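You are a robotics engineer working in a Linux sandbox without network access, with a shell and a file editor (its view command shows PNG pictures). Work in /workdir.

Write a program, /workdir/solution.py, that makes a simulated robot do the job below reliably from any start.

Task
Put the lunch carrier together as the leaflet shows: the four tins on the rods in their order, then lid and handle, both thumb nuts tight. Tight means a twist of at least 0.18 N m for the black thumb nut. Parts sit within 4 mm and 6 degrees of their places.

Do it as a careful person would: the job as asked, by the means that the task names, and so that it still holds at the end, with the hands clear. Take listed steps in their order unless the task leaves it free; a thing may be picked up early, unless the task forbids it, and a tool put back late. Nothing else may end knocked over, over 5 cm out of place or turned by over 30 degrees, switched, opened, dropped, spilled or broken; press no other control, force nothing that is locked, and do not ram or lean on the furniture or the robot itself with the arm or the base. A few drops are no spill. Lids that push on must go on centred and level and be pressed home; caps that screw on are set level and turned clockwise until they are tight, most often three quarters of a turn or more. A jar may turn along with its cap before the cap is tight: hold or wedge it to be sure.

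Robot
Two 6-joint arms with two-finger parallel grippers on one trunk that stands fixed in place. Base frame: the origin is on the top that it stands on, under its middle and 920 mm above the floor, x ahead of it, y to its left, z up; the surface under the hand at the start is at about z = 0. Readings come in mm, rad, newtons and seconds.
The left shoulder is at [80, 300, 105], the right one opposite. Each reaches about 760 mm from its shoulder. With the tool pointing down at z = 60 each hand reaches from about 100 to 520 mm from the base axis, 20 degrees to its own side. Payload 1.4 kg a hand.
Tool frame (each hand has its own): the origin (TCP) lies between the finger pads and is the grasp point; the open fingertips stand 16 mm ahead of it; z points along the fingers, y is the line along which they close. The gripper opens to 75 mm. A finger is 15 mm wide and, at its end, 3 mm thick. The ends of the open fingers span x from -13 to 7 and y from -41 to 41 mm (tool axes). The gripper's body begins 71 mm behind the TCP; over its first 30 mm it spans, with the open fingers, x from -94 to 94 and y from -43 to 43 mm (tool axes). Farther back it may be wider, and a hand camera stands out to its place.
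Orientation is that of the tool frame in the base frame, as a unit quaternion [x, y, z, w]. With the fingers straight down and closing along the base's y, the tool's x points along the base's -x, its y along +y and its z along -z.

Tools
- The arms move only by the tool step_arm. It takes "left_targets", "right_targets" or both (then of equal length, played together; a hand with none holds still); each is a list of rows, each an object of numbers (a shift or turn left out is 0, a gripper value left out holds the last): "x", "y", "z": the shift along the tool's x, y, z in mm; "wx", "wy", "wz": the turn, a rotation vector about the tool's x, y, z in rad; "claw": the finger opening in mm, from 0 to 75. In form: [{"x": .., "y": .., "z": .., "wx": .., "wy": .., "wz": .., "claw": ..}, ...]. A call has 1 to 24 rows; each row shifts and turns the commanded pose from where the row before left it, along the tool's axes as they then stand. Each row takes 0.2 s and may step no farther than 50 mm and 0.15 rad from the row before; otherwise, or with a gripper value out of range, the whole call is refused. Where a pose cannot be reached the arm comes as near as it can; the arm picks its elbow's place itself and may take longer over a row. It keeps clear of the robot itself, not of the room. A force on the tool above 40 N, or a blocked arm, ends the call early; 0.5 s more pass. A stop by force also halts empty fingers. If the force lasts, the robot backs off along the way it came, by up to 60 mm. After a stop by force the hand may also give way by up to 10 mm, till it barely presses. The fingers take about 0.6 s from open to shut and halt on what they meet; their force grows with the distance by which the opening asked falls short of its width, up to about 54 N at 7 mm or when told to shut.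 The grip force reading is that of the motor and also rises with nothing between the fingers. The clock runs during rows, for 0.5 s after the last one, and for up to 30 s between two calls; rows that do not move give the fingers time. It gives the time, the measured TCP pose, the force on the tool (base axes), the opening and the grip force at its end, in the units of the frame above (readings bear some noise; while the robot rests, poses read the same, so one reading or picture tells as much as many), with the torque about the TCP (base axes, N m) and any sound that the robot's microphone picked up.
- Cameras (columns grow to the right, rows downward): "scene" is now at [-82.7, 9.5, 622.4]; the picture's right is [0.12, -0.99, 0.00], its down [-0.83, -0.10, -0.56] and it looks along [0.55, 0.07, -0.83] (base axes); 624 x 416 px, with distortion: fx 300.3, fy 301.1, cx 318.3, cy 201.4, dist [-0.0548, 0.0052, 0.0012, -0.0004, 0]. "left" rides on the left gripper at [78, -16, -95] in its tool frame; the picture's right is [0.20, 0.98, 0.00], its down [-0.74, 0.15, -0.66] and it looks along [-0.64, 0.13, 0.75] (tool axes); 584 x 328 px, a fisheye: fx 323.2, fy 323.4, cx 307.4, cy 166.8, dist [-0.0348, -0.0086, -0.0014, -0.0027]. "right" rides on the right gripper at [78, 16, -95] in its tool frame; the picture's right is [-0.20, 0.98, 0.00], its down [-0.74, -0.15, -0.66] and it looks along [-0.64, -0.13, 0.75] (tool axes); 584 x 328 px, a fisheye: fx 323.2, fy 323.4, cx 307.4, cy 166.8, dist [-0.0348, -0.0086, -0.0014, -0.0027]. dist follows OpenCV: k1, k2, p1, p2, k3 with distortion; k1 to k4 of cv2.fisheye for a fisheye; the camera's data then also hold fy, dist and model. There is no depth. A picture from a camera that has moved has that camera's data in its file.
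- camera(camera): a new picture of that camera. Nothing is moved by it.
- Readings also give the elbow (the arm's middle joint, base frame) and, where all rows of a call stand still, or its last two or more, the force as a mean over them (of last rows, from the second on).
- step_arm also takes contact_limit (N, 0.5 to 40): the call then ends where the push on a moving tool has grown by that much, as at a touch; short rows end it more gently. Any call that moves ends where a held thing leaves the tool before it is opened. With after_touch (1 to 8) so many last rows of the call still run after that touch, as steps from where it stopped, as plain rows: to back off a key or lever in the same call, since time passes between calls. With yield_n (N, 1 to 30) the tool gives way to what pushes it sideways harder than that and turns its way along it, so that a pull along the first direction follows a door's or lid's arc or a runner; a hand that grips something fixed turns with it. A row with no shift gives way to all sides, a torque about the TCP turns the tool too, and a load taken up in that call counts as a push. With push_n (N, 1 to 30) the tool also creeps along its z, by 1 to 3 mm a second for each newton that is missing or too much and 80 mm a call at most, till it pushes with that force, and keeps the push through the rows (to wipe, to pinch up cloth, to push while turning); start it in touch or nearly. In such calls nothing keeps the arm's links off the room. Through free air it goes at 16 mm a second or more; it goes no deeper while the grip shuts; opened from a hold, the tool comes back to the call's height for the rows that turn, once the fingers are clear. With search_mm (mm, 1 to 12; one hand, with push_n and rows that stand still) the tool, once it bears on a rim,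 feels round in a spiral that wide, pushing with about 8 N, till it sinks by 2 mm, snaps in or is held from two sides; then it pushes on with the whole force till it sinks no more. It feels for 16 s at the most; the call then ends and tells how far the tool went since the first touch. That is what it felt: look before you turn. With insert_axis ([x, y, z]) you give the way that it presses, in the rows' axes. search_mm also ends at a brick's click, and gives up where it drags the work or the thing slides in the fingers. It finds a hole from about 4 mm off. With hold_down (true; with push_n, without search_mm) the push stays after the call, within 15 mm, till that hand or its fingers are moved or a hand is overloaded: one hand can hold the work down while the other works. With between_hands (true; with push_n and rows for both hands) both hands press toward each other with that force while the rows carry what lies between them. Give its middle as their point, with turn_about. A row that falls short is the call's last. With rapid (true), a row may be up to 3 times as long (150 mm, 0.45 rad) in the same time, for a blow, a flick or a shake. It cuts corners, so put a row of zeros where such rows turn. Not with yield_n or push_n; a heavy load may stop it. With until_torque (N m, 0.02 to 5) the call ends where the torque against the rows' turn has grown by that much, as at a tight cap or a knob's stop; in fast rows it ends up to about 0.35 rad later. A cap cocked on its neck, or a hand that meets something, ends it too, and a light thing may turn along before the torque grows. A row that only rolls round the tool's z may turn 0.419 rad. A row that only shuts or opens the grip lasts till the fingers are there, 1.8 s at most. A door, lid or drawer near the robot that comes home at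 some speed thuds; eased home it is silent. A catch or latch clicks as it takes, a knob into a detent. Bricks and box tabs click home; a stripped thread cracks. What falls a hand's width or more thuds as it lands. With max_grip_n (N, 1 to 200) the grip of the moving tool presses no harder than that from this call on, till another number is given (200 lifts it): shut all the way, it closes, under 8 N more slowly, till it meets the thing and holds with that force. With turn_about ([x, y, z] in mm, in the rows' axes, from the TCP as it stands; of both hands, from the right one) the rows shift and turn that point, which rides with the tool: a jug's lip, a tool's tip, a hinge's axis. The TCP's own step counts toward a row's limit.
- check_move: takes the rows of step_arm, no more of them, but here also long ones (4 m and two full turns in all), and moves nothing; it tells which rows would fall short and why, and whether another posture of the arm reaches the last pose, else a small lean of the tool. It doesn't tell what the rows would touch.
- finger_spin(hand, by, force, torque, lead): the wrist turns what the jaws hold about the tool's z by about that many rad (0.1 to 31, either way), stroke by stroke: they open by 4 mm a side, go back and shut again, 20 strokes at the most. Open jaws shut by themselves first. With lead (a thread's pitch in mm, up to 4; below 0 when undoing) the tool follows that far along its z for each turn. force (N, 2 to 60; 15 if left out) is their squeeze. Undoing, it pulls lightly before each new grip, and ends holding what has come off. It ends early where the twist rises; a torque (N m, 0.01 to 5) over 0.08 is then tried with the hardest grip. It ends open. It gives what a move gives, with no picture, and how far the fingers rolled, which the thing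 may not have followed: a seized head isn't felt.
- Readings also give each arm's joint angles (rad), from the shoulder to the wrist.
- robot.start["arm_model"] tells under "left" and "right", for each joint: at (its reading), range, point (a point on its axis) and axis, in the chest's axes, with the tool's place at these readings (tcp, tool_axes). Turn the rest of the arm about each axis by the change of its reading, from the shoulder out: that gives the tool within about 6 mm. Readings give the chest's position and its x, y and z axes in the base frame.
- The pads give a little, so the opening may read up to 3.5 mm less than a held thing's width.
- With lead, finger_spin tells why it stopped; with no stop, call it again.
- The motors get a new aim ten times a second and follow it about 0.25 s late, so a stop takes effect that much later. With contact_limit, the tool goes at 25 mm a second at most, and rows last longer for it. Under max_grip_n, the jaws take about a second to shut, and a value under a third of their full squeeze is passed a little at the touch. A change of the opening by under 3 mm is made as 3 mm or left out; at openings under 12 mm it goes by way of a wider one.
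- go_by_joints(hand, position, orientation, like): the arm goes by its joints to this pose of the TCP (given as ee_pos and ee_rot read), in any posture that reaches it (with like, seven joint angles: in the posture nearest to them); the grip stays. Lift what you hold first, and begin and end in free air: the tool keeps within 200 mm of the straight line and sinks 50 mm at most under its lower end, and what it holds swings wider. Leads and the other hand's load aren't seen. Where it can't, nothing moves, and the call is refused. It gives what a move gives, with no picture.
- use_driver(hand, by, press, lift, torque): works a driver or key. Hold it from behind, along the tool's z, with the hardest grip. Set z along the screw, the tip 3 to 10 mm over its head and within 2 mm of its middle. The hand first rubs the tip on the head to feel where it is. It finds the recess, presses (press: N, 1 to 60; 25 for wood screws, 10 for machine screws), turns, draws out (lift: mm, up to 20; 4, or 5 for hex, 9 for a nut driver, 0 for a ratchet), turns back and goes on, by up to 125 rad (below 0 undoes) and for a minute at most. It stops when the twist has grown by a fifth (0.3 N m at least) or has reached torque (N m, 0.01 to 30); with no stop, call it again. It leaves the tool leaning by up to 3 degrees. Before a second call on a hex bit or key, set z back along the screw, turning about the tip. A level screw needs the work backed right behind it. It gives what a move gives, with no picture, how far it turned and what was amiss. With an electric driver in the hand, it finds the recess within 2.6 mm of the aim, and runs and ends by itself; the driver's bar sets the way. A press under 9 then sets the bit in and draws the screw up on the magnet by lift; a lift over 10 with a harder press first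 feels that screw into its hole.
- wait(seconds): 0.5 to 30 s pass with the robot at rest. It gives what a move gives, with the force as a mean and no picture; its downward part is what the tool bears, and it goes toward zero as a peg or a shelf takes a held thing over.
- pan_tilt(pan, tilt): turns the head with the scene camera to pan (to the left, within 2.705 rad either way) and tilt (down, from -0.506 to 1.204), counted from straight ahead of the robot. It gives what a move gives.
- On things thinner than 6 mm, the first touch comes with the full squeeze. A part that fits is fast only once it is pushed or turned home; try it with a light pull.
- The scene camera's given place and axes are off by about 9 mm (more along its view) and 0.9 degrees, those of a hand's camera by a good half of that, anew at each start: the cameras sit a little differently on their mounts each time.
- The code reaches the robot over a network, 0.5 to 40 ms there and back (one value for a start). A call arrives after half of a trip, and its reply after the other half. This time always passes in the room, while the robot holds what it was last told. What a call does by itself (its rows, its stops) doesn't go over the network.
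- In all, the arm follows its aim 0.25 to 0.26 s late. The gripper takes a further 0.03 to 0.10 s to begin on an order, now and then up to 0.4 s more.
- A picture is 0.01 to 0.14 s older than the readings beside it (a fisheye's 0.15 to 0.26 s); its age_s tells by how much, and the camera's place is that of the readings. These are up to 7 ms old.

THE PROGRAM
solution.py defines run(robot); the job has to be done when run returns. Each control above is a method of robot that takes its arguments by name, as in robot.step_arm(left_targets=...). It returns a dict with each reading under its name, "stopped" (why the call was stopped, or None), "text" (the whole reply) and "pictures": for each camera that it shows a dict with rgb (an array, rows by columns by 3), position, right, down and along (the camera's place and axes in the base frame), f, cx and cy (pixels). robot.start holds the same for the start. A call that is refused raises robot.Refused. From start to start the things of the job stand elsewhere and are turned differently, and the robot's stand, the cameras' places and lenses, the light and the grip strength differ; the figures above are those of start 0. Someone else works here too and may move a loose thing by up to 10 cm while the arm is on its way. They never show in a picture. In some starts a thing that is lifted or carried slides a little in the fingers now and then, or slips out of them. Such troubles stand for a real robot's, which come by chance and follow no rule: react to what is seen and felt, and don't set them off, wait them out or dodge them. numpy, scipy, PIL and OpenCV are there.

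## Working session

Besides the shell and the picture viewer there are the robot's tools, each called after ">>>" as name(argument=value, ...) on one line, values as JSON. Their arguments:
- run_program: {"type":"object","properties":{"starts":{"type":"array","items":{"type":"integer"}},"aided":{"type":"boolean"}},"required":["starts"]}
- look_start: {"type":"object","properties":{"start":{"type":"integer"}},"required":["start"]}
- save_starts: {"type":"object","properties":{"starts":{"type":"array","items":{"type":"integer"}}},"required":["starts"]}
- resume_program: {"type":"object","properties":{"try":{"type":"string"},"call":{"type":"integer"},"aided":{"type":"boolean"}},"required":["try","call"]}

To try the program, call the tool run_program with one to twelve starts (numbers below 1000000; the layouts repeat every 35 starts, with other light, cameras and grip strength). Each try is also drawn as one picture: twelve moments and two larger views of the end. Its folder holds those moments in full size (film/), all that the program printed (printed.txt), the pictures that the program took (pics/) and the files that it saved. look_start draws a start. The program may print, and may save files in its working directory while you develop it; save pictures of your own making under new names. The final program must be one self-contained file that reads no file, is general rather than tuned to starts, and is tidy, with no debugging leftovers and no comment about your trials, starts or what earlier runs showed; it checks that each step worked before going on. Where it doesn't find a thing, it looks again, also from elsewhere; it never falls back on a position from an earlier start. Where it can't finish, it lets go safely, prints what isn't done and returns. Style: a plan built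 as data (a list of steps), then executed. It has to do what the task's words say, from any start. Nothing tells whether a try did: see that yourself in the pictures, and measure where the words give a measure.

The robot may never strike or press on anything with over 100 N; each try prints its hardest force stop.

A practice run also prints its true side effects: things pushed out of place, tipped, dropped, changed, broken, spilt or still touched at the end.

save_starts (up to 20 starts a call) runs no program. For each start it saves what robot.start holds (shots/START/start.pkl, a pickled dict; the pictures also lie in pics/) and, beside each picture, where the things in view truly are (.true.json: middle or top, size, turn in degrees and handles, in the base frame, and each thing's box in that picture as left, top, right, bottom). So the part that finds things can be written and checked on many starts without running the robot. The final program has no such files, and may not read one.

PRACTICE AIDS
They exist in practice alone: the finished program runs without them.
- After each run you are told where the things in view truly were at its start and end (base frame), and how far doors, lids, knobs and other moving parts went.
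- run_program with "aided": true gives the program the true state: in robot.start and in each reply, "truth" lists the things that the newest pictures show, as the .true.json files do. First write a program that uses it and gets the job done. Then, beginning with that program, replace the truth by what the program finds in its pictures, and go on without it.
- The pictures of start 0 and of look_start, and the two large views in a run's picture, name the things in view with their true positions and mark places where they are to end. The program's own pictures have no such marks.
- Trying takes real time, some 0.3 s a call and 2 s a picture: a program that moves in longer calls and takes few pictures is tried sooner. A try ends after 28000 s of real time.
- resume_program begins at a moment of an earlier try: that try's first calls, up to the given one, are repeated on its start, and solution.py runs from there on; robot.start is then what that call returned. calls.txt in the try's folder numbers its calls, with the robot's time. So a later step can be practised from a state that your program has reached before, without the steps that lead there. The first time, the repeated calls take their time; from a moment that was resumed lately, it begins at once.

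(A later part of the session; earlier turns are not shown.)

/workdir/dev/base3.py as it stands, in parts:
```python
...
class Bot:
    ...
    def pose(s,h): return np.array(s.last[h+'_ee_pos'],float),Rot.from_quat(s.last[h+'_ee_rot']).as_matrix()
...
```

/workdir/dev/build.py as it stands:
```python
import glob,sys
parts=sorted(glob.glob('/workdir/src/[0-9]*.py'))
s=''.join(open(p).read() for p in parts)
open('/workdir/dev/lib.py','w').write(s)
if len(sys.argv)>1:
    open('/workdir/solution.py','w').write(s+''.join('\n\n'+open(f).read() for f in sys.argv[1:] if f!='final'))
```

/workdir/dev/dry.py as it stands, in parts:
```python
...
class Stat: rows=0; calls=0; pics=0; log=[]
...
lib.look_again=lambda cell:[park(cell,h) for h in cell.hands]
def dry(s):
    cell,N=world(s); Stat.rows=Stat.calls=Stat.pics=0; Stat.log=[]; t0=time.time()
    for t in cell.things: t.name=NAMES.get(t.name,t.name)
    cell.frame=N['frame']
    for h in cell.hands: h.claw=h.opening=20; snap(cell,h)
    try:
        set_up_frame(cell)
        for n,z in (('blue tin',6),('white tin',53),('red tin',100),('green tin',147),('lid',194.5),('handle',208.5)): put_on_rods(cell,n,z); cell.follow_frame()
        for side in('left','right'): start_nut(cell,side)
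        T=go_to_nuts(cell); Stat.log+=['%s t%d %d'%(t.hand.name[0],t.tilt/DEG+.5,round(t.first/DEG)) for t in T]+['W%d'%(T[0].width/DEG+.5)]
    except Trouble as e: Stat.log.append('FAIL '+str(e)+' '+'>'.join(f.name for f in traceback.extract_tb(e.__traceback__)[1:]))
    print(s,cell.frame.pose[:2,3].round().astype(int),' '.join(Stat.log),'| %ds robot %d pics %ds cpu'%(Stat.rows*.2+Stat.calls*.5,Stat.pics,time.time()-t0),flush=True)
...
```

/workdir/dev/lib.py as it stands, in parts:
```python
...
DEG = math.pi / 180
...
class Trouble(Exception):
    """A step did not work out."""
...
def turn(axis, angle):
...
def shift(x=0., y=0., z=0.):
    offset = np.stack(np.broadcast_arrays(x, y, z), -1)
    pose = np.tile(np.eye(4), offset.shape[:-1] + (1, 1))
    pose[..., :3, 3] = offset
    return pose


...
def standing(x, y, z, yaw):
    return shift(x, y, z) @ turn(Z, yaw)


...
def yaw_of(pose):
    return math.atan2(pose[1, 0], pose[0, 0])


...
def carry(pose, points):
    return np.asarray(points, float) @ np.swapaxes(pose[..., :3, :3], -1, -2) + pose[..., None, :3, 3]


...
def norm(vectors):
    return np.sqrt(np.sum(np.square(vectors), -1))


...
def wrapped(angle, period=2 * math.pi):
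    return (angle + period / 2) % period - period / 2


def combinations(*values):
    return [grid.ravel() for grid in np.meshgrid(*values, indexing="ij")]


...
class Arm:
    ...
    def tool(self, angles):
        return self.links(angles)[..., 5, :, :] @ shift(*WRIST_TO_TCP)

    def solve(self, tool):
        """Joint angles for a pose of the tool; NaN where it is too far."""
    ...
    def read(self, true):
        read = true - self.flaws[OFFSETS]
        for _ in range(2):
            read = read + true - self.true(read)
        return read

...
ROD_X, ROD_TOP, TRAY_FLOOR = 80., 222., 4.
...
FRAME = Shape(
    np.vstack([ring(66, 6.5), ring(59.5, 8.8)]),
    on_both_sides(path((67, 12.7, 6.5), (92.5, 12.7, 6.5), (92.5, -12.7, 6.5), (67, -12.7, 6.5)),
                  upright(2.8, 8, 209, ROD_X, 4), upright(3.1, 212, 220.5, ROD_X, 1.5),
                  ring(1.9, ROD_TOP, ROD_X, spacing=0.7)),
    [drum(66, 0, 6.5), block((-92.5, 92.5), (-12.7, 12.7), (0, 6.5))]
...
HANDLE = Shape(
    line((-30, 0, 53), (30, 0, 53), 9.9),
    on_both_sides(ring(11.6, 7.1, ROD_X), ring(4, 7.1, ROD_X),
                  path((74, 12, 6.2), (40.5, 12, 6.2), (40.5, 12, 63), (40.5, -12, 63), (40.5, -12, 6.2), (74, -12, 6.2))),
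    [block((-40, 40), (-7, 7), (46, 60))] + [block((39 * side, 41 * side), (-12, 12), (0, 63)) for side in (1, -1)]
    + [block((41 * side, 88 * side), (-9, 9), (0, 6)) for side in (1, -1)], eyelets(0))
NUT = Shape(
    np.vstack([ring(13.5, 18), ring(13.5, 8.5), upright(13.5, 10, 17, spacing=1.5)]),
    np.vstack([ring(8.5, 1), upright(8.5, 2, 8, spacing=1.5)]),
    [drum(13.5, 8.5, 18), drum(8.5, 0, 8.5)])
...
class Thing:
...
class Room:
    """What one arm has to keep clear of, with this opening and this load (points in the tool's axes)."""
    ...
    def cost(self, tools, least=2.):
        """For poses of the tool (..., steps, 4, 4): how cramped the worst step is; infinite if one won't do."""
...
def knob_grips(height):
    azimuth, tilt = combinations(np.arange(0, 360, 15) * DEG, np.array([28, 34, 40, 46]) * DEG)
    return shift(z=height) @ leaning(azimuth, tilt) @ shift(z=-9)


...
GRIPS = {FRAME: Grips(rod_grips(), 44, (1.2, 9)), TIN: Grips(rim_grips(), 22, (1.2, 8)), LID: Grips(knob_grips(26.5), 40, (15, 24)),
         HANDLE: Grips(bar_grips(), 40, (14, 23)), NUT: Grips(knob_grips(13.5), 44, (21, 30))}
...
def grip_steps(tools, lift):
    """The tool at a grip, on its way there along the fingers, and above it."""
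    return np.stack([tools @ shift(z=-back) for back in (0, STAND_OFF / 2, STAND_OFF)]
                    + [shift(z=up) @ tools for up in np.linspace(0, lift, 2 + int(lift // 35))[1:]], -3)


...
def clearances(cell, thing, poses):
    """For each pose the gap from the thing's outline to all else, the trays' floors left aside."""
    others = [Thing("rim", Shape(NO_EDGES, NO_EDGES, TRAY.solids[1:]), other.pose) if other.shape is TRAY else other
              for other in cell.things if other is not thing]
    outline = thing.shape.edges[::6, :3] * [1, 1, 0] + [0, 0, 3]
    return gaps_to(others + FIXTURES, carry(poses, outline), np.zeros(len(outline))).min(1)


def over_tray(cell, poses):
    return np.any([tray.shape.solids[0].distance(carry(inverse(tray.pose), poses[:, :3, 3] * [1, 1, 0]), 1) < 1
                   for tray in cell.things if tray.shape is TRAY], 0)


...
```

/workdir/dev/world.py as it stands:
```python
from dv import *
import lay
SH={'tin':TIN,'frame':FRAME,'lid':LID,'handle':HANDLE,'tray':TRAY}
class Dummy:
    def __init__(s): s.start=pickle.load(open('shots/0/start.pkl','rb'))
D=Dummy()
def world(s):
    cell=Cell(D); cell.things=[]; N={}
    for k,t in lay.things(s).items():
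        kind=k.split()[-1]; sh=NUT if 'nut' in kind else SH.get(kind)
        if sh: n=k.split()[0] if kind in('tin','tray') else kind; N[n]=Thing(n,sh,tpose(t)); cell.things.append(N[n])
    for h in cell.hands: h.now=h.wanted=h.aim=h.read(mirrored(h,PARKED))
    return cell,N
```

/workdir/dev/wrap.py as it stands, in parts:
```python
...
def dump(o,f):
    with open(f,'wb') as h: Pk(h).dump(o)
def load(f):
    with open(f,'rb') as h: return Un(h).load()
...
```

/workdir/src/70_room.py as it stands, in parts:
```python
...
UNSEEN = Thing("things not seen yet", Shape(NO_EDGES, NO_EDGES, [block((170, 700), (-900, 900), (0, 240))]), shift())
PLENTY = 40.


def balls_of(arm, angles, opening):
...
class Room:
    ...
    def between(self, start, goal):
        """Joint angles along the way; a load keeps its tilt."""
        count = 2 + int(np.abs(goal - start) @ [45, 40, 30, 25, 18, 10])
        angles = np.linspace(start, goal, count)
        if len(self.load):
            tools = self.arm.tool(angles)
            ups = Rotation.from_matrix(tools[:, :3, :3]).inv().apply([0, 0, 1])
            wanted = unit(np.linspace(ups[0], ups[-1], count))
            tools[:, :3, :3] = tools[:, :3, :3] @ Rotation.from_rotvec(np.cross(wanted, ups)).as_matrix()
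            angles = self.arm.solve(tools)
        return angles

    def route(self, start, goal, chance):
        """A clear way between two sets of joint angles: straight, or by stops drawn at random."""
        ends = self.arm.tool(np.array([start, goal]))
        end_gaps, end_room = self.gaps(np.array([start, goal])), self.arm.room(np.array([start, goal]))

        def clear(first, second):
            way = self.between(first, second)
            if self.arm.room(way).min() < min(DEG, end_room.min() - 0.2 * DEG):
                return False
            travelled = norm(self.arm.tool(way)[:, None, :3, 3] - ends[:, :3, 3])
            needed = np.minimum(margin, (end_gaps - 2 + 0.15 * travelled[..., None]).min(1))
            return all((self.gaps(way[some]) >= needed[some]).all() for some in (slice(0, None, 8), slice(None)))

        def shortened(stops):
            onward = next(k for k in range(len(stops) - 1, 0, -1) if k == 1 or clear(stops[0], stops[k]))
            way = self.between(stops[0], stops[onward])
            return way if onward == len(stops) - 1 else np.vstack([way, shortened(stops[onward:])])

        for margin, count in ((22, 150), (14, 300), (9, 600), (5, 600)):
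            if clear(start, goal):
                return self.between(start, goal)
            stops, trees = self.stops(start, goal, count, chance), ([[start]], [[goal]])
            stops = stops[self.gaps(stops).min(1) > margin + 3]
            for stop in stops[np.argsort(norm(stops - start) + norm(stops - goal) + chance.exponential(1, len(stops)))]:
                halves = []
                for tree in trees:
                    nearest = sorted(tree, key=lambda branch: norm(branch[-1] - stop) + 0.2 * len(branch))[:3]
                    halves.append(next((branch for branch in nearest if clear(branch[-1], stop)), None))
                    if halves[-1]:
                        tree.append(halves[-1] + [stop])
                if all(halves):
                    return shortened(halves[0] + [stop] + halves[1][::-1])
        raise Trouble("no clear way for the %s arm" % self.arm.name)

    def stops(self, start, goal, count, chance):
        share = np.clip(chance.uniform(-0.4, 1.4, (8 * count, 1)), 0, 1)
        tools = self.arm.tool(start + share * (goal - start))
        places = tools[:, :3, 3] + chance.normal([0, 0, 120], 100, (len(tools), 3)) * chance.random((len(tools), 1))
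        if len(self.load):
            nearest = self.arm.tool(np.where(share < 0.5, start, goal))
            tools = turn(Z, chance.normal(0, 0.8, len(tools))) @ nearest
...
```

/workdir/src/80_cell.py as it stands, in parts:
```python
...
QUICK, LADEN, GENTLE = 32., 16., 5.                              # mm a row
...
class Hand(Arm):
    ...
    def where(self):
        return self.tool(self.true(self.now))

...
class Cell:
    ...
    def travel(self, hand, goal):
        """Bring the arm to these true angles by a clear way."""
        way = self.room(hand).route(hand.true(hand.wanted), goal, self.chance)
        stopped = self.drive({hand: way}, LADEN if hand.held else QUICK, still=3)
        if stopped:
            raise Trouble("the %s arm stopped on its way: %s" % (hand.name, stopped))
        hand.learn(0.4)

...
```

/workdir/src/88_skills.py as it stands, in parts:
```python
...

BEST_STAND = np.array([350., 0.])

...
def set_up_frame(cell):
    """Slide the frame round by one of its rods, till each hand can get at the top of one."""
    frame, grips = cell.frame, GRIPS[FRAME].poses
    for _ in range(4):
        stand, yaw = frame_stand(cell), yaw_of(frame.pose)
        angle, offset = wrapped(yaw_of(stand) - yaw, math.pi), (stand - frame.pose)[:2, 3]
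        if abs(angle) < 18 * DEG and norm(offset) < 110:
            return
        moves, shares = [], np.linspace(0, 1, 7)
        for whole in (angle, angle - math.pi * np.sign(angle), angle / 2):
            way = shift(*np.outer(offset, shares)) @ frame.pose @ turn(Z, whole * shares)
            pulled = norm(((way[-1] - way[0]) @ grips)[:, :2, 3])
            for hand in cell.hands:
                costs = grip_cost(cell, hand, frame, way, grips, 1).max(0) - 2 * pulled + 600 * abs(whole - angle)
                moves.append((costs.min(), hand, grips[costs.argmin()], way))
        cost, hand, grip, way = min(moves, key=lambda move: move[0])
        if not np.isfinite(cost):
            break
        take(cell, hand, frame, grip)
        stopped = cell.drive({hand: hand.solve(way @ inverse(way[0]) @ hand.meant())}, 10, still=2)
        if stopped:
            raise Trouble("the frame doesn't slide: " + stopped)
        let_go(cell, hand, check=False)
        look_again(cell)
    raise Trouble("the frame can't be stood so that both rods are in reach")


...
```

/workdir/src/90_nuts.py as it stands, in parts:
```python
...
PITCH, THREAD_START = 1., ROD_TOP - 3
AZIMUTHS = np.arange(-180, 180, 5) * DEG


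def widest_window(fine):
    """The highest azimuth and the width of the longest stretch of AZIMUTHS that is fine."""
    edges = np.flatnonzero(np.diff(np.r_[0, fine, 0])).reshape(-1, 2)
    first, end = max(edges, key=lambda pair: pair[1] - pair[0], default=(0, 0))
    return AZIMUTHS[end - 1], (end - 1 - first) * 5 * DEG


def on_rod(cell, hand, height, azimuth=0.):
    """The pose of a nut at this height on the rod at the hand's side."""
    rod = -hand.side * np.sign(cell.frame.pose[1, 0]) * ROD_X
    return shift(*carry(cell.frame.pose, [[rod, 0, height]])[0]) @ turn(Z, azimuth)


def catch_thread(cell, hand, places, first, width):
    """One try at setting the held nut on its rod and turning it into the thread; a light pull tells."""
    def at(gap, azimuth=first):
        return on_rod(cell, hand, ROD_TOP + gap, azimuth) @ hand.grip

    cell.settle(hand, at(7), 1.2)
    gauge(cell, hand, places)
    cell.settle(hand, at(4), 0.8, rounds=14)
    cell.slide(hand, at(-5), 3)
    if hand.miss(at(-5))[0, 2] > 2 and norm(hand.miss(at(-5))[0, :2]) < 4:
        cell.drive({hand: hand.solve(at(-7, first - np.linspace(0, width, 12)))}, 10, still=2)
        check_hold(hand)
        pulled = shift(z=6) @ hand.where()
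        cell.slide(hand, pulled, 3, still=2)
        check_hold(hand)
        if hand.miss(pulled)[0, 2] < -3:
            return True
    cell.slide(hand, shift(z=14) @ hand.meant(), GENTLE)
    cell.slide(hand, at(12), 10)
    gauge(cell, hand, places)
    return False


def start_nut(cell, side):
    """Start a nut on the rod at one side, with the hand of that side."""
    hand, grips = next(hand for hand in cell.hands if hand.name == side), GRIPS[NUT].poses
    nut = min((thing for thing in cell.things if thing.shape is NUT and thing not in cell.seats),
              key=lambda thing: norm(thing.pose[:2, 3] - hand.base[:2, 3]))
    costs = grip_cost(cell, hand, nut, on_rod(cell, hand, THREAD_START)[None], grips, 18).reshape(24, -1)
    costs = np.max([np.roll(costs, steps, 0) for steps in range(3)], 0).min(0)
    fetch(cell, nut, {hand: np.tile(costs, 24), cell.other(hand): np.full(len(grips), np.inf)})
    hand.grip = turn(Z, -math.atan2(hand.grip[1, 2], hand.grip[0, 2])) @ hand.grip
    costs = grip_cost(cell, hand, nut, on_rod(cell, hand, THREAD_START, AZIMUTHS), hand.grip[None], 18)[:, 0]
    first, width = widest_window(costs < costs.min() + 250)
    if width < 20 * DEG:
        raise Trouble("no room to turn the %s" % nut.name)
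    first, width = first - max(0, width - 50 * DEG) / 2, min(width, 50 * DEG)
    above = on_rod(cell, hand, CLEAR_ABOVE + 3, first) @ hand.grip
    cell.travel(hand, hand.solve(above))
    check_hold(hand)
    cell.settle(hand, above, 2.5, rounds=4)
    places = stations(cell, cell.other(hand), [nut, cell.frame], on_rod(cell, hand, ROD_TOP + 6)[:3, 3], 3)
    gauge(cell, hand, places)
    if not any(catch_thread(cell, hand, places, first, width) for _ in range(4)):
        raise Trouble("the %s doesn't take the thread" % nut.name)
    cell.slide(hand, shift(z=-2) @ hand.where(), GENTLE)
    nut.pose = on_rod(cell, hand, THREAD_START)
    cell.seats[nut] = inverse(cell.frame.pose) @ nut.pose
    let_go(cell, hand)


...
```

```bash
cd /workdir && python3 - <<'EOF'
def sub(f,a,b,n=1):
    s=open(f).read(); assert s.count(a)>=1,(f,a); open(f,'w').write(s.replace(a,b) if n==0 else s.replace(a,b,n))
def cut(f,a,b,new):
    s=open(f).read(); i=s.index(a); j=s.index(b,i) if b else len(s); open(f,'w').write(s[:i]+new+s[j:])
f='src/90_nuts.py'
cut(f,'AZIMUTHS = np','def catch_thread','\n\n')
sub(f,'on_rod(cell, hand,','on_rod(cell.frame.pose, hand,',0)
sub(f,'for steps in range(3)]','for steps in range(2)]')
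sub(f,"    costs = np.max([np.roll(costs, steps, 0) for steps in range(2)], 0).min(0)\n","    costs = np.maximum(costs, np.roll(costs, 1, 0)).min(0) - 30 * np.isfinite(costs).sum(0)\n")
sub(f,"widest_window(costs < costs.min() + 250)\n    if width < 20 * DEG","widest_window(costs < costs.min() + 400)\n    if width < 14 * DEG")
f='src/88_skills.py'
cut(f,'BEST_STAND =','        moves, shares','''AZIMUTHS = np.arange(-180, 180, 5) * DEG
HANDLE_SEAT = 208.5


def widest_window(fine):
    """The highest azimuth and the width of the longest stretch of AZIMUTHS that is fine."""
    edges = np.flatnonzero(np.diff(np.r_[0, fine, 0])).reshape(-1, 2)
    first, end = max(edges, key=lambda pair: pair[1] - pair[0], default=(0, 0))
    return AZIMUTHS[end - 1], (end - 1 - first) * 5 * DEG


def on_rod(stand, hand, height, azimuth=0.):
    """The pose of a nut at this height on the rod at the hand's side, with the frame at this stand."""
    rod = -hand.side * np.sign(stand[1, 0]) * ROD_X
    return shift(*carry(stand, [[rod, 0, height]])[0]) @ turn(Z, azimuth)


def nut_room(cell, stand):
    """With the frame at this stand, how far each hand will be able to turn a nut that it brings; the less of the two."""
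    handle, widths = Thing("handle", HANDLE, stand @ shift(z=HANDLE_SEAT)), []
    for hand in cell.hands:
        tools = on_rod(stand, hand, ROD_TOP, AZIMUTHS) @ knob_grips(13.5)[3]
        widths.append(widest_window(np.isfinite(Room(hand, GRIPS[NUT].opening, [handle]).cost(grip_steps(tools, 15), 4)))[1])
    return min(*widths, 60 * DEG)


def best_stand(cell):
    """The free pose near the frame's own that leaves the most room for the nuts, and that room."""
    x, y, yaw = combinations(np.arange(290, 400, 20), np.arange(-150, 151, 15) + cell.frame.pose[1, 3], np.array([90, 98]) * DEG)
    stands = standing(x, y, 0, yaw)
    gaps = clearances(cell, cell.frame, stands) * ~over_tray(cell, stands)
    free = np.flatnonzero(gaps >= min(22, gaps.max() - 4))
    rooms = np.array([nut_room(cell, stands[k]) for k in free])
    best = np.argmax(rooms / DEG + 0.2 * gaps[free] - 0.03 * norm(stands[free, :2, 3] - [345, 0]))
    return stands[free[best]], rooms[best]


def set_up_frame(cell):
    """Slide the frame round by one of its rods, till each hand can get at the top of one."""
    frame, grips = cell.frame, GRIPS[FRAME].poses
    for attempt in range(4):
        stand, room = best_stand(cell)
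        if nut_room(cell, frame.pose) > max(min(room - 7 * DEG, 42 * DEG) - 5 * DEG * attempt, 17 * DEG):
            return
        angle, offset = wrapped(yaw_of(stand) - yaw_of(frame.pose), math.pi), (stand - frame.pose)[:2, 3]
''')
EOF
python3 dev/build.py; cat > dev/t36.py <<'EOF'
from world import *
import time
for s in range(35):
    cell,N=world(s); cell.frame=N['frame']; t=time.time(); st,room=best_stand(cell)
    print(s,N['frame'].pose[:2,3].round(),'%.0f'%(yaw_of(N['frame'].pose)/DEG),'now %.0f'%(nut_room(cell,N['frame'].pose)/DEG),st[:2,3].round(),'%.0f room %.0f gap %.0f  %.1fs'%(yaw_of(st)/DEG,room/DEG,clearances(cell,cell.frame,st[None])[0],time.time()-t))
EOF
python3 dev/t36.py | paste - - 
cat > dev/t37.py <<'EOF'
from dry import *
r0=Room.route
def route(self,a,b,ch):
    try: return r0(self,a,b,ch)
    except Trouble:
        print('q',a/DEG,b/DEG,'\n',[t.name for t in self.things],'\n',self.gaps(np.array([a,b])).round(0),self.arm.tool(np.array([a,b]))[:,:3,3]); pickle.dump((self,a,b),open('/tmp/r%s.pkl'%sys.argv[1],'wb')); raise
Room.route=route
dry(int(sys.argv[1]))
EOF
export OMP_NUM_THREADS=1; (python3 dev/t37.py 18; python3 dev/t37.py 9) & python3 dev/t37.py 5; wait
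```

```text
0 [407. 195.] 31 now -5 [390. 165.] 98 room 55 gap 32  0.5s	1 [359. 202.] -85 now 45 [350. 202.] 98 room 40 gap 26  0.2s
2 [397.  87.] -90 now 60 [350.  72.] 98 room 60 gap 40  0.7s	3 [400.  87.] -151 now -5 [350.  87.] 90 room 60 gap 40  0.7s
4 [422. 159.] -3 now -5 [390. 129.] 98 room 60 gap 33  0.2s	5 [355.  94.] -6 now -5 [370.  64.] 98 room 60 gap 40  0.6s
6 [420.  72.] 163 now -5 [350.  87.] 90 room 60 gap 40  0.8s	7 [406. 222.] 40 now -5 [390. 162.] 98 room 55 gap 25  0.5s
8 [358. 242.] 141 now -5 [330. 227.] 98 room 35 gap 31  0.3s	9 [395. 152.] -110 now 30 [370. 137.] 98 room 60 gap 37  0.3s
10 [345. 215.] -95 now 30 [370. 185.] 98 room 50 gap 24  0.5s	11 [396.  92.] -92 now 55 [370.  92.] 98 room 60 gap 34  0.3s
12 [347. 106.] 11 now -5 [370. 106.] 98 room 60 gap 40  0.4s	13 [412. 109.] -6 now -5 [370.  64.] 98 room 60 gap 40  0.5s
14 [354.  83.] -94 now 60 [350.  68.] 98 room 60 gap 40  0.7s	15 [346. 119.] 8 now -5 [370.  74.] 90 room 60 gap 40  0.7s
16 [403.  74.] -83 now 60 [370.  59.] 98 room 60 gap 39  0.5s	17 [413. 123.] -9 now -5 [370. 138.] 98 room 60 gap 40  0.4s
18 [295.  42.] 90 now 60 [350.  42.] 90 room 60 gap 40  0.7s	19 [288. 254.] -180 now -5 [350. 209.] 98 room 40 gap 33  0.5s
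20 [285. 223.] 166 now -5 [330. 223.] 98 room 35 gap 30  0.3s	21 [437. 118.] -4 now -5 [350.  58.] 98 room 60 gap 40  0.8s
22 [375. 124.] -1 now -5 [390. 139.] 98 room 60 gap 18  0.1s	23 [438.  47.] 101 now 55 [350.  17.] 90 room 60 gap 40  0.8s
24 [432. 107.] -88 now 60 [350. 107.] 90 room 60 gap 37  0.3s	25 [415. 161.] -159 now -5 [350. 116.] 98 room 60 gap 40  0.9s
26 [343.  71.] -76 now 60 [350.  71.] 90 room 60 gap 40  0.8s	27 [336.  95.] -172 now -5 [350. 110.] 90 room 60 gap 40  0.4s
28 [401. 122.] -13 now -5 [390. 107.] 98 room 60 gap 40  0.4s	29 [352. 190.] -80 now 50 [370. 160.] 98 room 55 gap 27  0.5s
30 [385.  96.] -90 now 60 [350.  66.] 90 room 60 gap 40  0.9s	31 [406. 149.] 89 now 45 [350. 119.] 98 room 60 gap 40  0.7s
32 [378.  61.] -16 now -5 [330.  31.] 98 room 60 gap 39  0.8s	33 [391. 105.] -27 now -5 [350. 105.] 98 room 60 gap 40  0.6s
34 [354. 215.] 90 now 35 [370. 185.] 98 room 50 gap 36  0.4s	
q [-90.57 -20.02 113.56  67.08  39.48  12.32] [ -6.78  -7.87  91.87  63.37 -49.02  61.6 ] 
 ['frame', 'blue tin', 'white tin', 'red tin', 'green tin', 'lid', 'handle', 'nut0', 'nut1', 'carrier', 'food'] 
 [[40. 21. 40. 40. 40. 40. 40. 40. 40. 40. 40. 40. 40. 40. 27. 26. 40. 40. 40.]
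 [40. 40. 40. 40. 40. 40. 40. 40. 40. 40. 40. 40. 40. 40. 40. 33. 40. 40. 40.]] [[169.81  96.4  201.75]
 [361.93 162.92 267.75]]
18 [295  42] bl:l wh:r FAIL no clear way for the left arm put_on_rods><genexpr>>slip_over_tips>gauge>views_from>travel>route>route | 147s robot 25 pics 29s cpu
q [-53.54  56.37  32.22  76.86  41.2  -38.6 ] [-20.9   -3.5   77.98  69.27 -26.07  59.51] 
 ['frame', 'blue tin', 'white tin', 'red tin', 'green tin', 'lid', 'nut0', 'nut1', 'food', 'carrier'] 
 [[40. 40. 40. 40. 40. 40. 40. 40. 40. 40. 40. 40. 36. 40. 13. 40. 35. 40.]
 [40. 40. 40. 12. 40. 40. 40. 35. 23. 40. 40. 40. 40. 40. 34. 40. 40. 40.]] [[431.39 -52.96 105.18]
 [368.6  139.4  291.18]]
9 [370 137] fr:l bl:l wh:l re:l gr:l li:r aside li:l ha:l FAIL no clear way for the left arm put_on_rods>travel>route>route | 569s robot 90 pics 50s cpuTraceback (most recent call last):
  File "/workdir/dev/t37.py", line 8, in <module>
    dry(int(sys.argv[1]))
    ~~~^^^^^^^^^^^^^^^^^^
  File "/workdir/dev/dry.py", line 40, in dry
    for side in('left','right'): start_nut(cell,side)
                                 ~~~~~~~~~^^^^^^^^^^^
  File "/workdir/dev/lib.py", line 1599, in start_nut
    if not any(catch_thread(cell, hand, places, first, width) for _ in range(4)):
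           ~~~^^^^^^^^^^^^^^^^^^^^^^^^^^^^^^^^^^^^^^^^^^^^^^^^^^^^^^^^^^^^^^^^^^
  File "/workdir/dev/lib.py", line 1599, in <genexpr>
    if not any(catch_thread(cell, hand, places, first, width) for _ in range(4)):
               ~~~~~~~~~~~~^^^^^^^^^^^^^^^^^^^^^^^^^^^^^^^^^^
  File "/workdir/dev/dry.py", line 25, in ct
    cell.slide(hand,at(-3),3); cell.drive({hand:hand.solve(at(-3,first-np.linspace(0,width,12)))},10); return True
                    ~~^^^^
  File "/workdir/dev/dry.py", line 24, in <lambda>
    at=lambda gap,az=first: on_rod(cell,hand,ROD_TOP+gap,az)@hand.grip
                            ~~~~~~^^^^^^^^^^^^^^^^^^^^^^^^^^
  File "/workdir/dev/lib.py", line 1434, in on_rod
    rod = -hand.side * np.sign(stand[1, 0]) * ROD_X
                               ~~~~~^^^^^^
TypeError: 'Cell' object is not subscriptable
```

```bash
cd /workdir && cat > dev/ed.py <<'EOF'
def sub(f,a,b,n=1):
    f='/workdir/'+f; s=open(f).read(); assert s.count(a)>=1,(f,a); open(f,'w').write(s.replace(a,b) if n==0 else s.replace(a,b,n))
def cut(f,a,b,new):
    f='/workdir/'+f; s=open(f).read(); i=s.index(a); j=s.index(b,i) if b else len(s); open(f,'w').write(s[:i]+new+s[j:])
EOF
PYTHONPATH=dev python3 - <<'EOF'
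from ed import *
cut('src/70_room.py','    def route(',None,'''    def route(self, start, goal, chance):
        """A clear way between two sets of joint angles, found by growing trees from both; and its margin."""
        ends = np.array([start, goal])
        end_places, end_gaps = self.arm.tool(ends)[:, :3, 3], self.gaps(ends)
        least_room = min(DEG, self.arm.room(ends).min() - 0.2 * DEG)

        def clear_part(first, second):
            way = self.between(first, second)
            reached = np.argmin(np.r_[self.arm.room(way) >= least_room, False])
            for at in range(0, reached, 24):
                piece = way[at:min(at + 24, reached)]
                travelled = norm(self.arm.tool(piece)[:, None, :3, 3] - end_places)
                fine = (self.gaps(piece) >= np.minimum(margin, (end_gaps - 2 + 0.15 * travelled[..., None]).min(1))).all(1)
                if not fine.all():
                    return way[:int(0.8 * (at + fine.argmin()))], False
            return (way, True) if reached == len(way) else (way[:int(0.8 * reached)], False)

        def shortened(way):
            for share in chance.uniform(-0.2, 1.2, (25, 2)):
                first, last = np.sort(np.clip(share, 0, 1) * (len(way) - 1)).astype(int)
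                short, whole = clear_part(way[first], way[last])
                if whole and len(short) < last - first:
                    way = np.vstack([way[:first], short, way[last + 1:]])
            return way

        for margin, count in ((24, 150), (17, 300), (11, 500), (6, 500)):
            way, whole = clear_part(start, goal)
            if whole:
                return way, margin
            trees = [start[None]], [goal[None]]
            for k, target in enumerate(self.stops(start, goal, count, chance)):
                halves = {}
                for end in (k % 2, 1 - k % 2):
                    branch = min(trees[end], key=lambda grown: norm((grown[-1] - target) * JOINT_REACH))
                    way, whole = clear_part(branch[-1], target)
                    if whole or len(way) > 4:
                        branch = np.vstack([branch, way])
                        trees[end].append(branch)
                    halves[end], target = branch, branch[-1]
                if whole:
                    return shortened(np.vstack([halves[0], halves[1][::-1]])), margin
        raise Trouble("no clear way for the %s arm" % self.arm.name)

    def stops(self, start, goal, count, chance):
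        """Joint angles drawn at random, mostly higher and nearer to the shoulder than the straight way."""
        share, boldness = np.clip(chance.uniform(-0.4, 1.4, (12 * count, 1)), 0, 1), chance.random((12 * count, 1))
        angles = start + share * (goal - start) + boldness * chance.normal([0, -.5, 0, 0, 0, 0], 0.5, (len(share), 6))
        if len(self.load):
            tools = turn(Z, chance.normal(0, boldness[:, 0])) @ self.arm.tool(np.where(share < 0.5, start, goal))
            tools[:, :3, 3] = self.arm.tool(angles)[:, :3, 3]
            angles = self.arm.solve(tools)
        angles = angles[self.arm.room(angles) > 2 * DEG]
        return angles[self.arm.tool(angles)[:, 2, 3] > 60][:count]
''')
sub('src/70_room.py',"np.abs(goal - start) @ [45, 40, 30, 25, 18, 10])","np.abs(goal - start) @ JOINT_REACH / 10)")
sub('src/70_room.py',"PLENTY = 40.\n","PLENTY = 40.\nJOINT_REACH = np.array([450., 400, 300, 250, 180, 100])    # about how far the hand goes, mm per rad\n")
sub('src/80_cell.py',"way = self.room(hand).route(","way, margin = self.room(hand).route(")
sub('src/80_cell.py',"LADEN if hand.held else QUICK, still=3)","min(LADEN if hand.held else QUICK, 1.5 * margin), still=3)")
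sub('dev/dry.py',"on_rod(cell,hand","on_rod(cell.frame.pose,hand")
sub('dev/dry.py',"def dry(s):","""r0=Room.route
def route(self,a,b,ch):
    t=time.time(); w,m=r0(self,a,b,ch)
    if m<17 or time.time()-t>8: Stat.log.append('[m%d %ds %s]'%(m,time.time()-t,traceback.extract_stack()[-3].name))
    return w,m
Room.route=route
def dry(s):""")
EOF
python3 dev/build.py; cat > dev/t38.py <<'EOF'
from wrap import *
for s in (18,9):
    room,a,b=pickle.load(open('/tmp/r%d.pkl'%s,'rb')); ch=np.random.default_rng(1)
    for _ in range(4):
        t=time.time()
        try: w,m=room.route(a,b,ch); print(s,len(w),m,'%.1f'%(time.time()-t),np.abs(np.diff(w,axis=0)).max()/DEG)
        except Trouble: print(s,'fail','%.1f'%(time.time()-t))
EOF
OMP_NUM_THREADS=1 python3 dev/t38.py
```

```text
18 248 11 12.3 1.980119851476946
18 199 11 11.8 1.4660527206090543
18 211 11 9.0 1.0121036100718452
18 237 17 6.2 1.018055348199347
9 fail 29.0
9 fail 28.0
9 fail 28.9
9 387 6 24.3 1.3969631072042088
```

```bash
cd /workdir; wc -l src/*; cat src/10_geom.py src/20_arm.py
```

```text
  100 src/10_geom.py
  114 src/20_arm.py
  135 src/30_shot.py
  125 src/40_shapes.py
  122 src/50_fit.py
  159 src/60_find.py
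  156 src/70_room.py
  158 src/80_cell.py
  151 src/82_look.py
  103 src/85_grips.py
  233 src/88_skills.py
  117 src/90_nuts.py
 1673 total
import copy
import math
from dataclasses import dataclass, field

import cv2
import numpy as np
import scipy.fft
import scipy.sparse
from scipy.spatial import ConvexHull
from scipy.spatial.transform import Rotation

DEG = math.pi / 180
X, Y, Z = 0, 1, 2


class Trouble(Exception):
    """A step did not work out."""


# ---------------------------------------------------------------- poses (4 x 4, mm; leading axes allowed)

def turn(axis, angle):
    angle = np.asarray(angle, float)
    pose = np.tile(np.eye(4), angle.shape + (1, 1))
    i, j = (axis + 1) % 3, (axis + 2) % 3
    pose[..., i, i] = pose[..., j, j] = np.cos(angle)
    pose[..., j, i] = np.sin(angle)
    pose[..., i, j] = -np.sin(angle)
    return pose


def shift(x=0., y=0., z=0.):
    offset = np.stack(np.broadcast_arrays(x, y, z), -1)
    pose = np.tile(np.eye(4), offset.shape[:-1] + (1, 1))
    pose[..., :3, 3] = offset
    return pose


def pose_of(position, rotation):
    pose = np.eye(4)
    pose[:3, :3], pose[:3, 3] = rotation, position
    return pose


def standing(x, y, z, yaw):
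    return shift(x, y, z) @ turn(Z, yaw)


def leaning(azimuth, tilt):
    """The tool pointing down, its fingertips leaning by tilt towards azimuth, closing horizontally."""
    return turn(Z, azimuth) @ turn(Y, math.pi - np.asarray(tilt))


def yaw_of(pose):
    return math.atan2(pose[1, 0], pose[0, 0])


def tilt_of(pose):
    return math.acos(min(1., pose[2, 2]))


def levelled(pose):
    return standing(*pose[:3, 3], yaw_of(pose))


def inverse(pose):
    return np.linalg.inv(pose)


def carry(pose, points):
    return np.asarray(points, float) @ np.swapaxes(pose[..., :3, :3], -1, -2) + pose[..., None, :3, 3]


def nudged(pose, step):
    """The pose turned about its own origin by step[:3] and shifted by step[3:], in base axes."""
    return pose_of(pose[:3, 3] + step[3:], Rotation.from_rotvec(step[:3]).as_matrix() @ pose[:3, :3])


def step_between(a, b):
    return np.r_[Rotation.from_matrix(b[:3, :3] @ a[:3, :3].T).as_rotvec(), b[:3, 3] - a[:3, 3]]


def norm(vectors):
    return np.sqrt(np.sum(np.square(vectors), -1))


def unit(vectors):
    return vectors / np.maximum(norm(vectors), 1e-9)[..., None]


def dot(a, b):
    return np.sum(a * b, -1)


def wrapped(angle, period=2 * math.pi):
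    return (angle + period / 2) % period - period / 2


def combinations(*values):
    return [grid.ravel() for grid in np.meshgrid(*values, indexing="ij")]


# ---------------------------------------------------------------- the arms

UPPER_ARM, FOREARM, WRIST_LINK = 264., (245., 0., 60.), 73.9
WRIST_TO_TCP = np.array([44., 0., 166.4])
JOINT_LOW = np.array([-2.5, -1.536, 0.42, -1.536, -1.535, -2.059])
JOINT_HIGH = np.array([2.5, 2.059, 3.054, 1.536, 1.535, 2.059])
JOINT_AXES = np.array([[0, 0, 1], [0, 1, 0], [0, 1, 0], [0, 1, 0], [-1, 0, 0], [0, 0, 1]], float)
LINK_MASSES = np.array([0., 1.2, 1.0, 0.45, 0.4, 0.7])
LINK_MIDDLES = np.array([[0, 0, 0], [0, 0, 132], [122, 0, 30], [0, 0, 37], [0, 0, 10], [4, 0, 76]], float)
JOINT_PLAY = np.array([0., 0.1, 0.1, 0.12, 0.12, 0.15]) * DEG
# An arm's flaws: joint offsets, joint compliances (per N m), errors of the camera's mount and of the arm's own mount.
OFFSETS, COMPLIANCES, CAMERA_MOUNT, ARM_MOUNT = [slice(at, at + 6) for at in range(0, 24, 6)]
FLAW_MEAN = np.r_[np.array([0, .2, -.4, 0, 0, 0, 0, .045, .06, .27, .5, .5]) * DEG, np.zeros(7), -.75 * DEG, 0, 0, 0, 2]
FLAW_SPREAD = np.r_[np.array([.7, .7, .7, 3, 3, 3, .001, .02, .03, .1, .2, .25, .5, .5, .5]) * DEG, 4, 4, 4,
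                    np.array([.7, .7, .001]) * DEG, 10, 4, 3]
JOINT_SCATTER = np.array([.11, .05, .06, .08, .09, .1]) * DEG


class Arm:
    """Kinematics of one arm. `read` angles are the motors' own; `true` angles include offsets and sag."""

    def __init__(self, name):
        self.name = name
        self.side = 1 if name == "right" else -1
        self.base = shift(60, -300 * self.side, 105)
        axes = np.array([[-.203 * self.side, -.7387, -.6428], [.9791, -.153 * self.side, -.133 * self.side],
                         [0, -.6564, .7545]])
        self.mount = pose_of([78, 16 * self.side, -95], Rotation.from_matrix(axes).as_matrix())
        self.flaws = FLAW_MEAN.copy()

    def shoulder(self):
        return nudged(self.base, self.flaws[ARM_MOUNT])

    def links(self, angles):
        """The frames of the six links, each with its origin on its joint's axis."""
        q = np.moveaxis(np.asarray(angles), -1, 0)
        chain = [self.shoulder() @ turn(Z, q[0])]
        for link in (shift(20) @ turn(Y, q[1]), shift(z=UPPER_ARM) @ turn(Y, q[2] - math.pi / 2),
                     shift(*FOREARM) @ turn(Y, q[3] + math.pi / 2), shift(z=WRIST_LINK) @ turn(X, -q[4]),
                     turn(Z, q[5])):
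            chain.append(chain[-1] @ link)
        return np.stack(chain, -3)

    def tool(self, angles):
        return self.links(angles)[..., 5, :, :] @ shift(*WRIST_TO_TCP)

    def solve(self, tool):
        """Joint angles for a pose of the tool; NaN where it is too far."""
        tool = inverse(self.shoulder()) @ tool
        tool_x, tool_z = tool[..., :3, 0], tool[..., :3, 2]
        wrist = tool[..., :3, 3] - tool[..., :3, :3] @ WRIST_TO_TCP
        azimuth = np.arctan2(wrist[..., 1], wrist[..., 0])
        plane = turn(Z, azimuth)[..., :3, :]
        outward, across, up = plane[..., 0], plane[..., 1], plane[..., 2]
        sideways = np.arcsin(np.clip(dot(tool_z, across), -1, 1))
        pitch = np.arctan2(dot(tool_z, outward), -tool_z[..., 2])
        out = dot(wrist, outward) - WRIST_LINK * np.sin(pitch) - 20
        high = wrist[..., 2] + WRIST_LINK * np.cos(pitch)
        span, forearm = np.hypot(out, high), norm(np.array(FOREARM))
        with np.errstate(invalid="ignore"):
            shoulder = np.arctan2(out, high) - np.arccos(
                (UPPER_ARM ** 2 + span ** 2 - forearm ** 2) / (2 * UPPER_ARM * span))
            elbow = math.pi + math.atan2(FOREARM[2], FOREARM[0]) - np.arccos(
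                (UPPER_ARM ** 2 + forearm ** 2 - span ** 2) / (2 * UPPER_ARM * forearm))
        unrolled = -outward * np.cos(pitch)[..., None] - up * np.sin(pitch)[..., None]
        roll = np.arctan2(dot(tool_x, np.cross(tool_z, unrolled)), dot(tool_x, unrolled))
        return np.stack([azimuth, shoulder, elbow, math.pi - pitch - shoulder - elbow, sideways, roll], -1)

    def axes(self, angles):
        links = self.links(angles)
        return links, links[..., :3, 3], (links[..., :3, :3] @ JOINT_AXES[:, :, None])[..., 0]

    def jacobian(self, angles, point):
        """How a point that rides on the tool turns and shifts with each joint."""
        _, origins, axes = self.axes(angles)
        return np.vstack([axes.T, np.cross(axes, point - origins).T])

    def gravity(self, angles):
        """The torque of the arm's weight on each joint, N m."""
        links, origins, axes = self.axes(angles)
        middles = origins + (links[..., :3, :3] @ LINK_MIDDLES[:, :, None])[..., 0]
        moments = np.flip(np.cumsum(np.flip(middles * LINK_MASSES[:, None], -2), -2), -2)
        moments -= origins * np.cumsum(LINK_MASSES[::-1])[::-1, None]
        return 9.81e-3 * dot(np.cross(moments, [0, 0, -1]), axes)

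    def true(self, read):
        torque = self.gravity(read + self.flaws[OFFSETS])
        play = JOINT_PLAY * np.tanh(torque / [.3, .3, .3, .05, .05, .05])
        return read + self.flaws[OFFSETS] + self.flaws[COMPLIANCES] * torque + play

    def read(self, true):
        read = true - self.flaws[OFFSETS]
        for _ in range(2):
            read = read + true - self.true(read)
        return read

    def room(self, true):
        """How far the nearest joint limit is, rad; negative if the pose can't be reached."""
        read = true - self.flaws[OFFSETS]
        return np.nan_to_num(np.minimum(read - JOINT_LOW, JOINT_HIGH - read).min(-1), nan=-1.)

    def camera_on_tool(self):
        return nudged(self.mount, self.flaws[CAMERA_MOUNT])

    def reading(self, reply):
        """The read angles from a reply, averaged over its two accounts of them."""
        q = np.delete(reply[self.name + "_joint angles"], 2)
        q = np.r_[self.side * q[0], q[1:4], self.side * (math.pi / 2 - q[4]), self.side * q[5]]
        told = pose_of(reply[self.name + "_ee_pos"], Rotation.from_quat(reply[self.name + "_ee_rot"]).as_matrix())
        told = self.shoulder() @ inverse(self.base) @ told
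        both = self.solve(nudged(self.tool(q), step_between(self.tool(q), told) * [.5, .5, .5, .7, .7, .7]))
        return both if np.abs(both - q).max() < 0.02 else q
```

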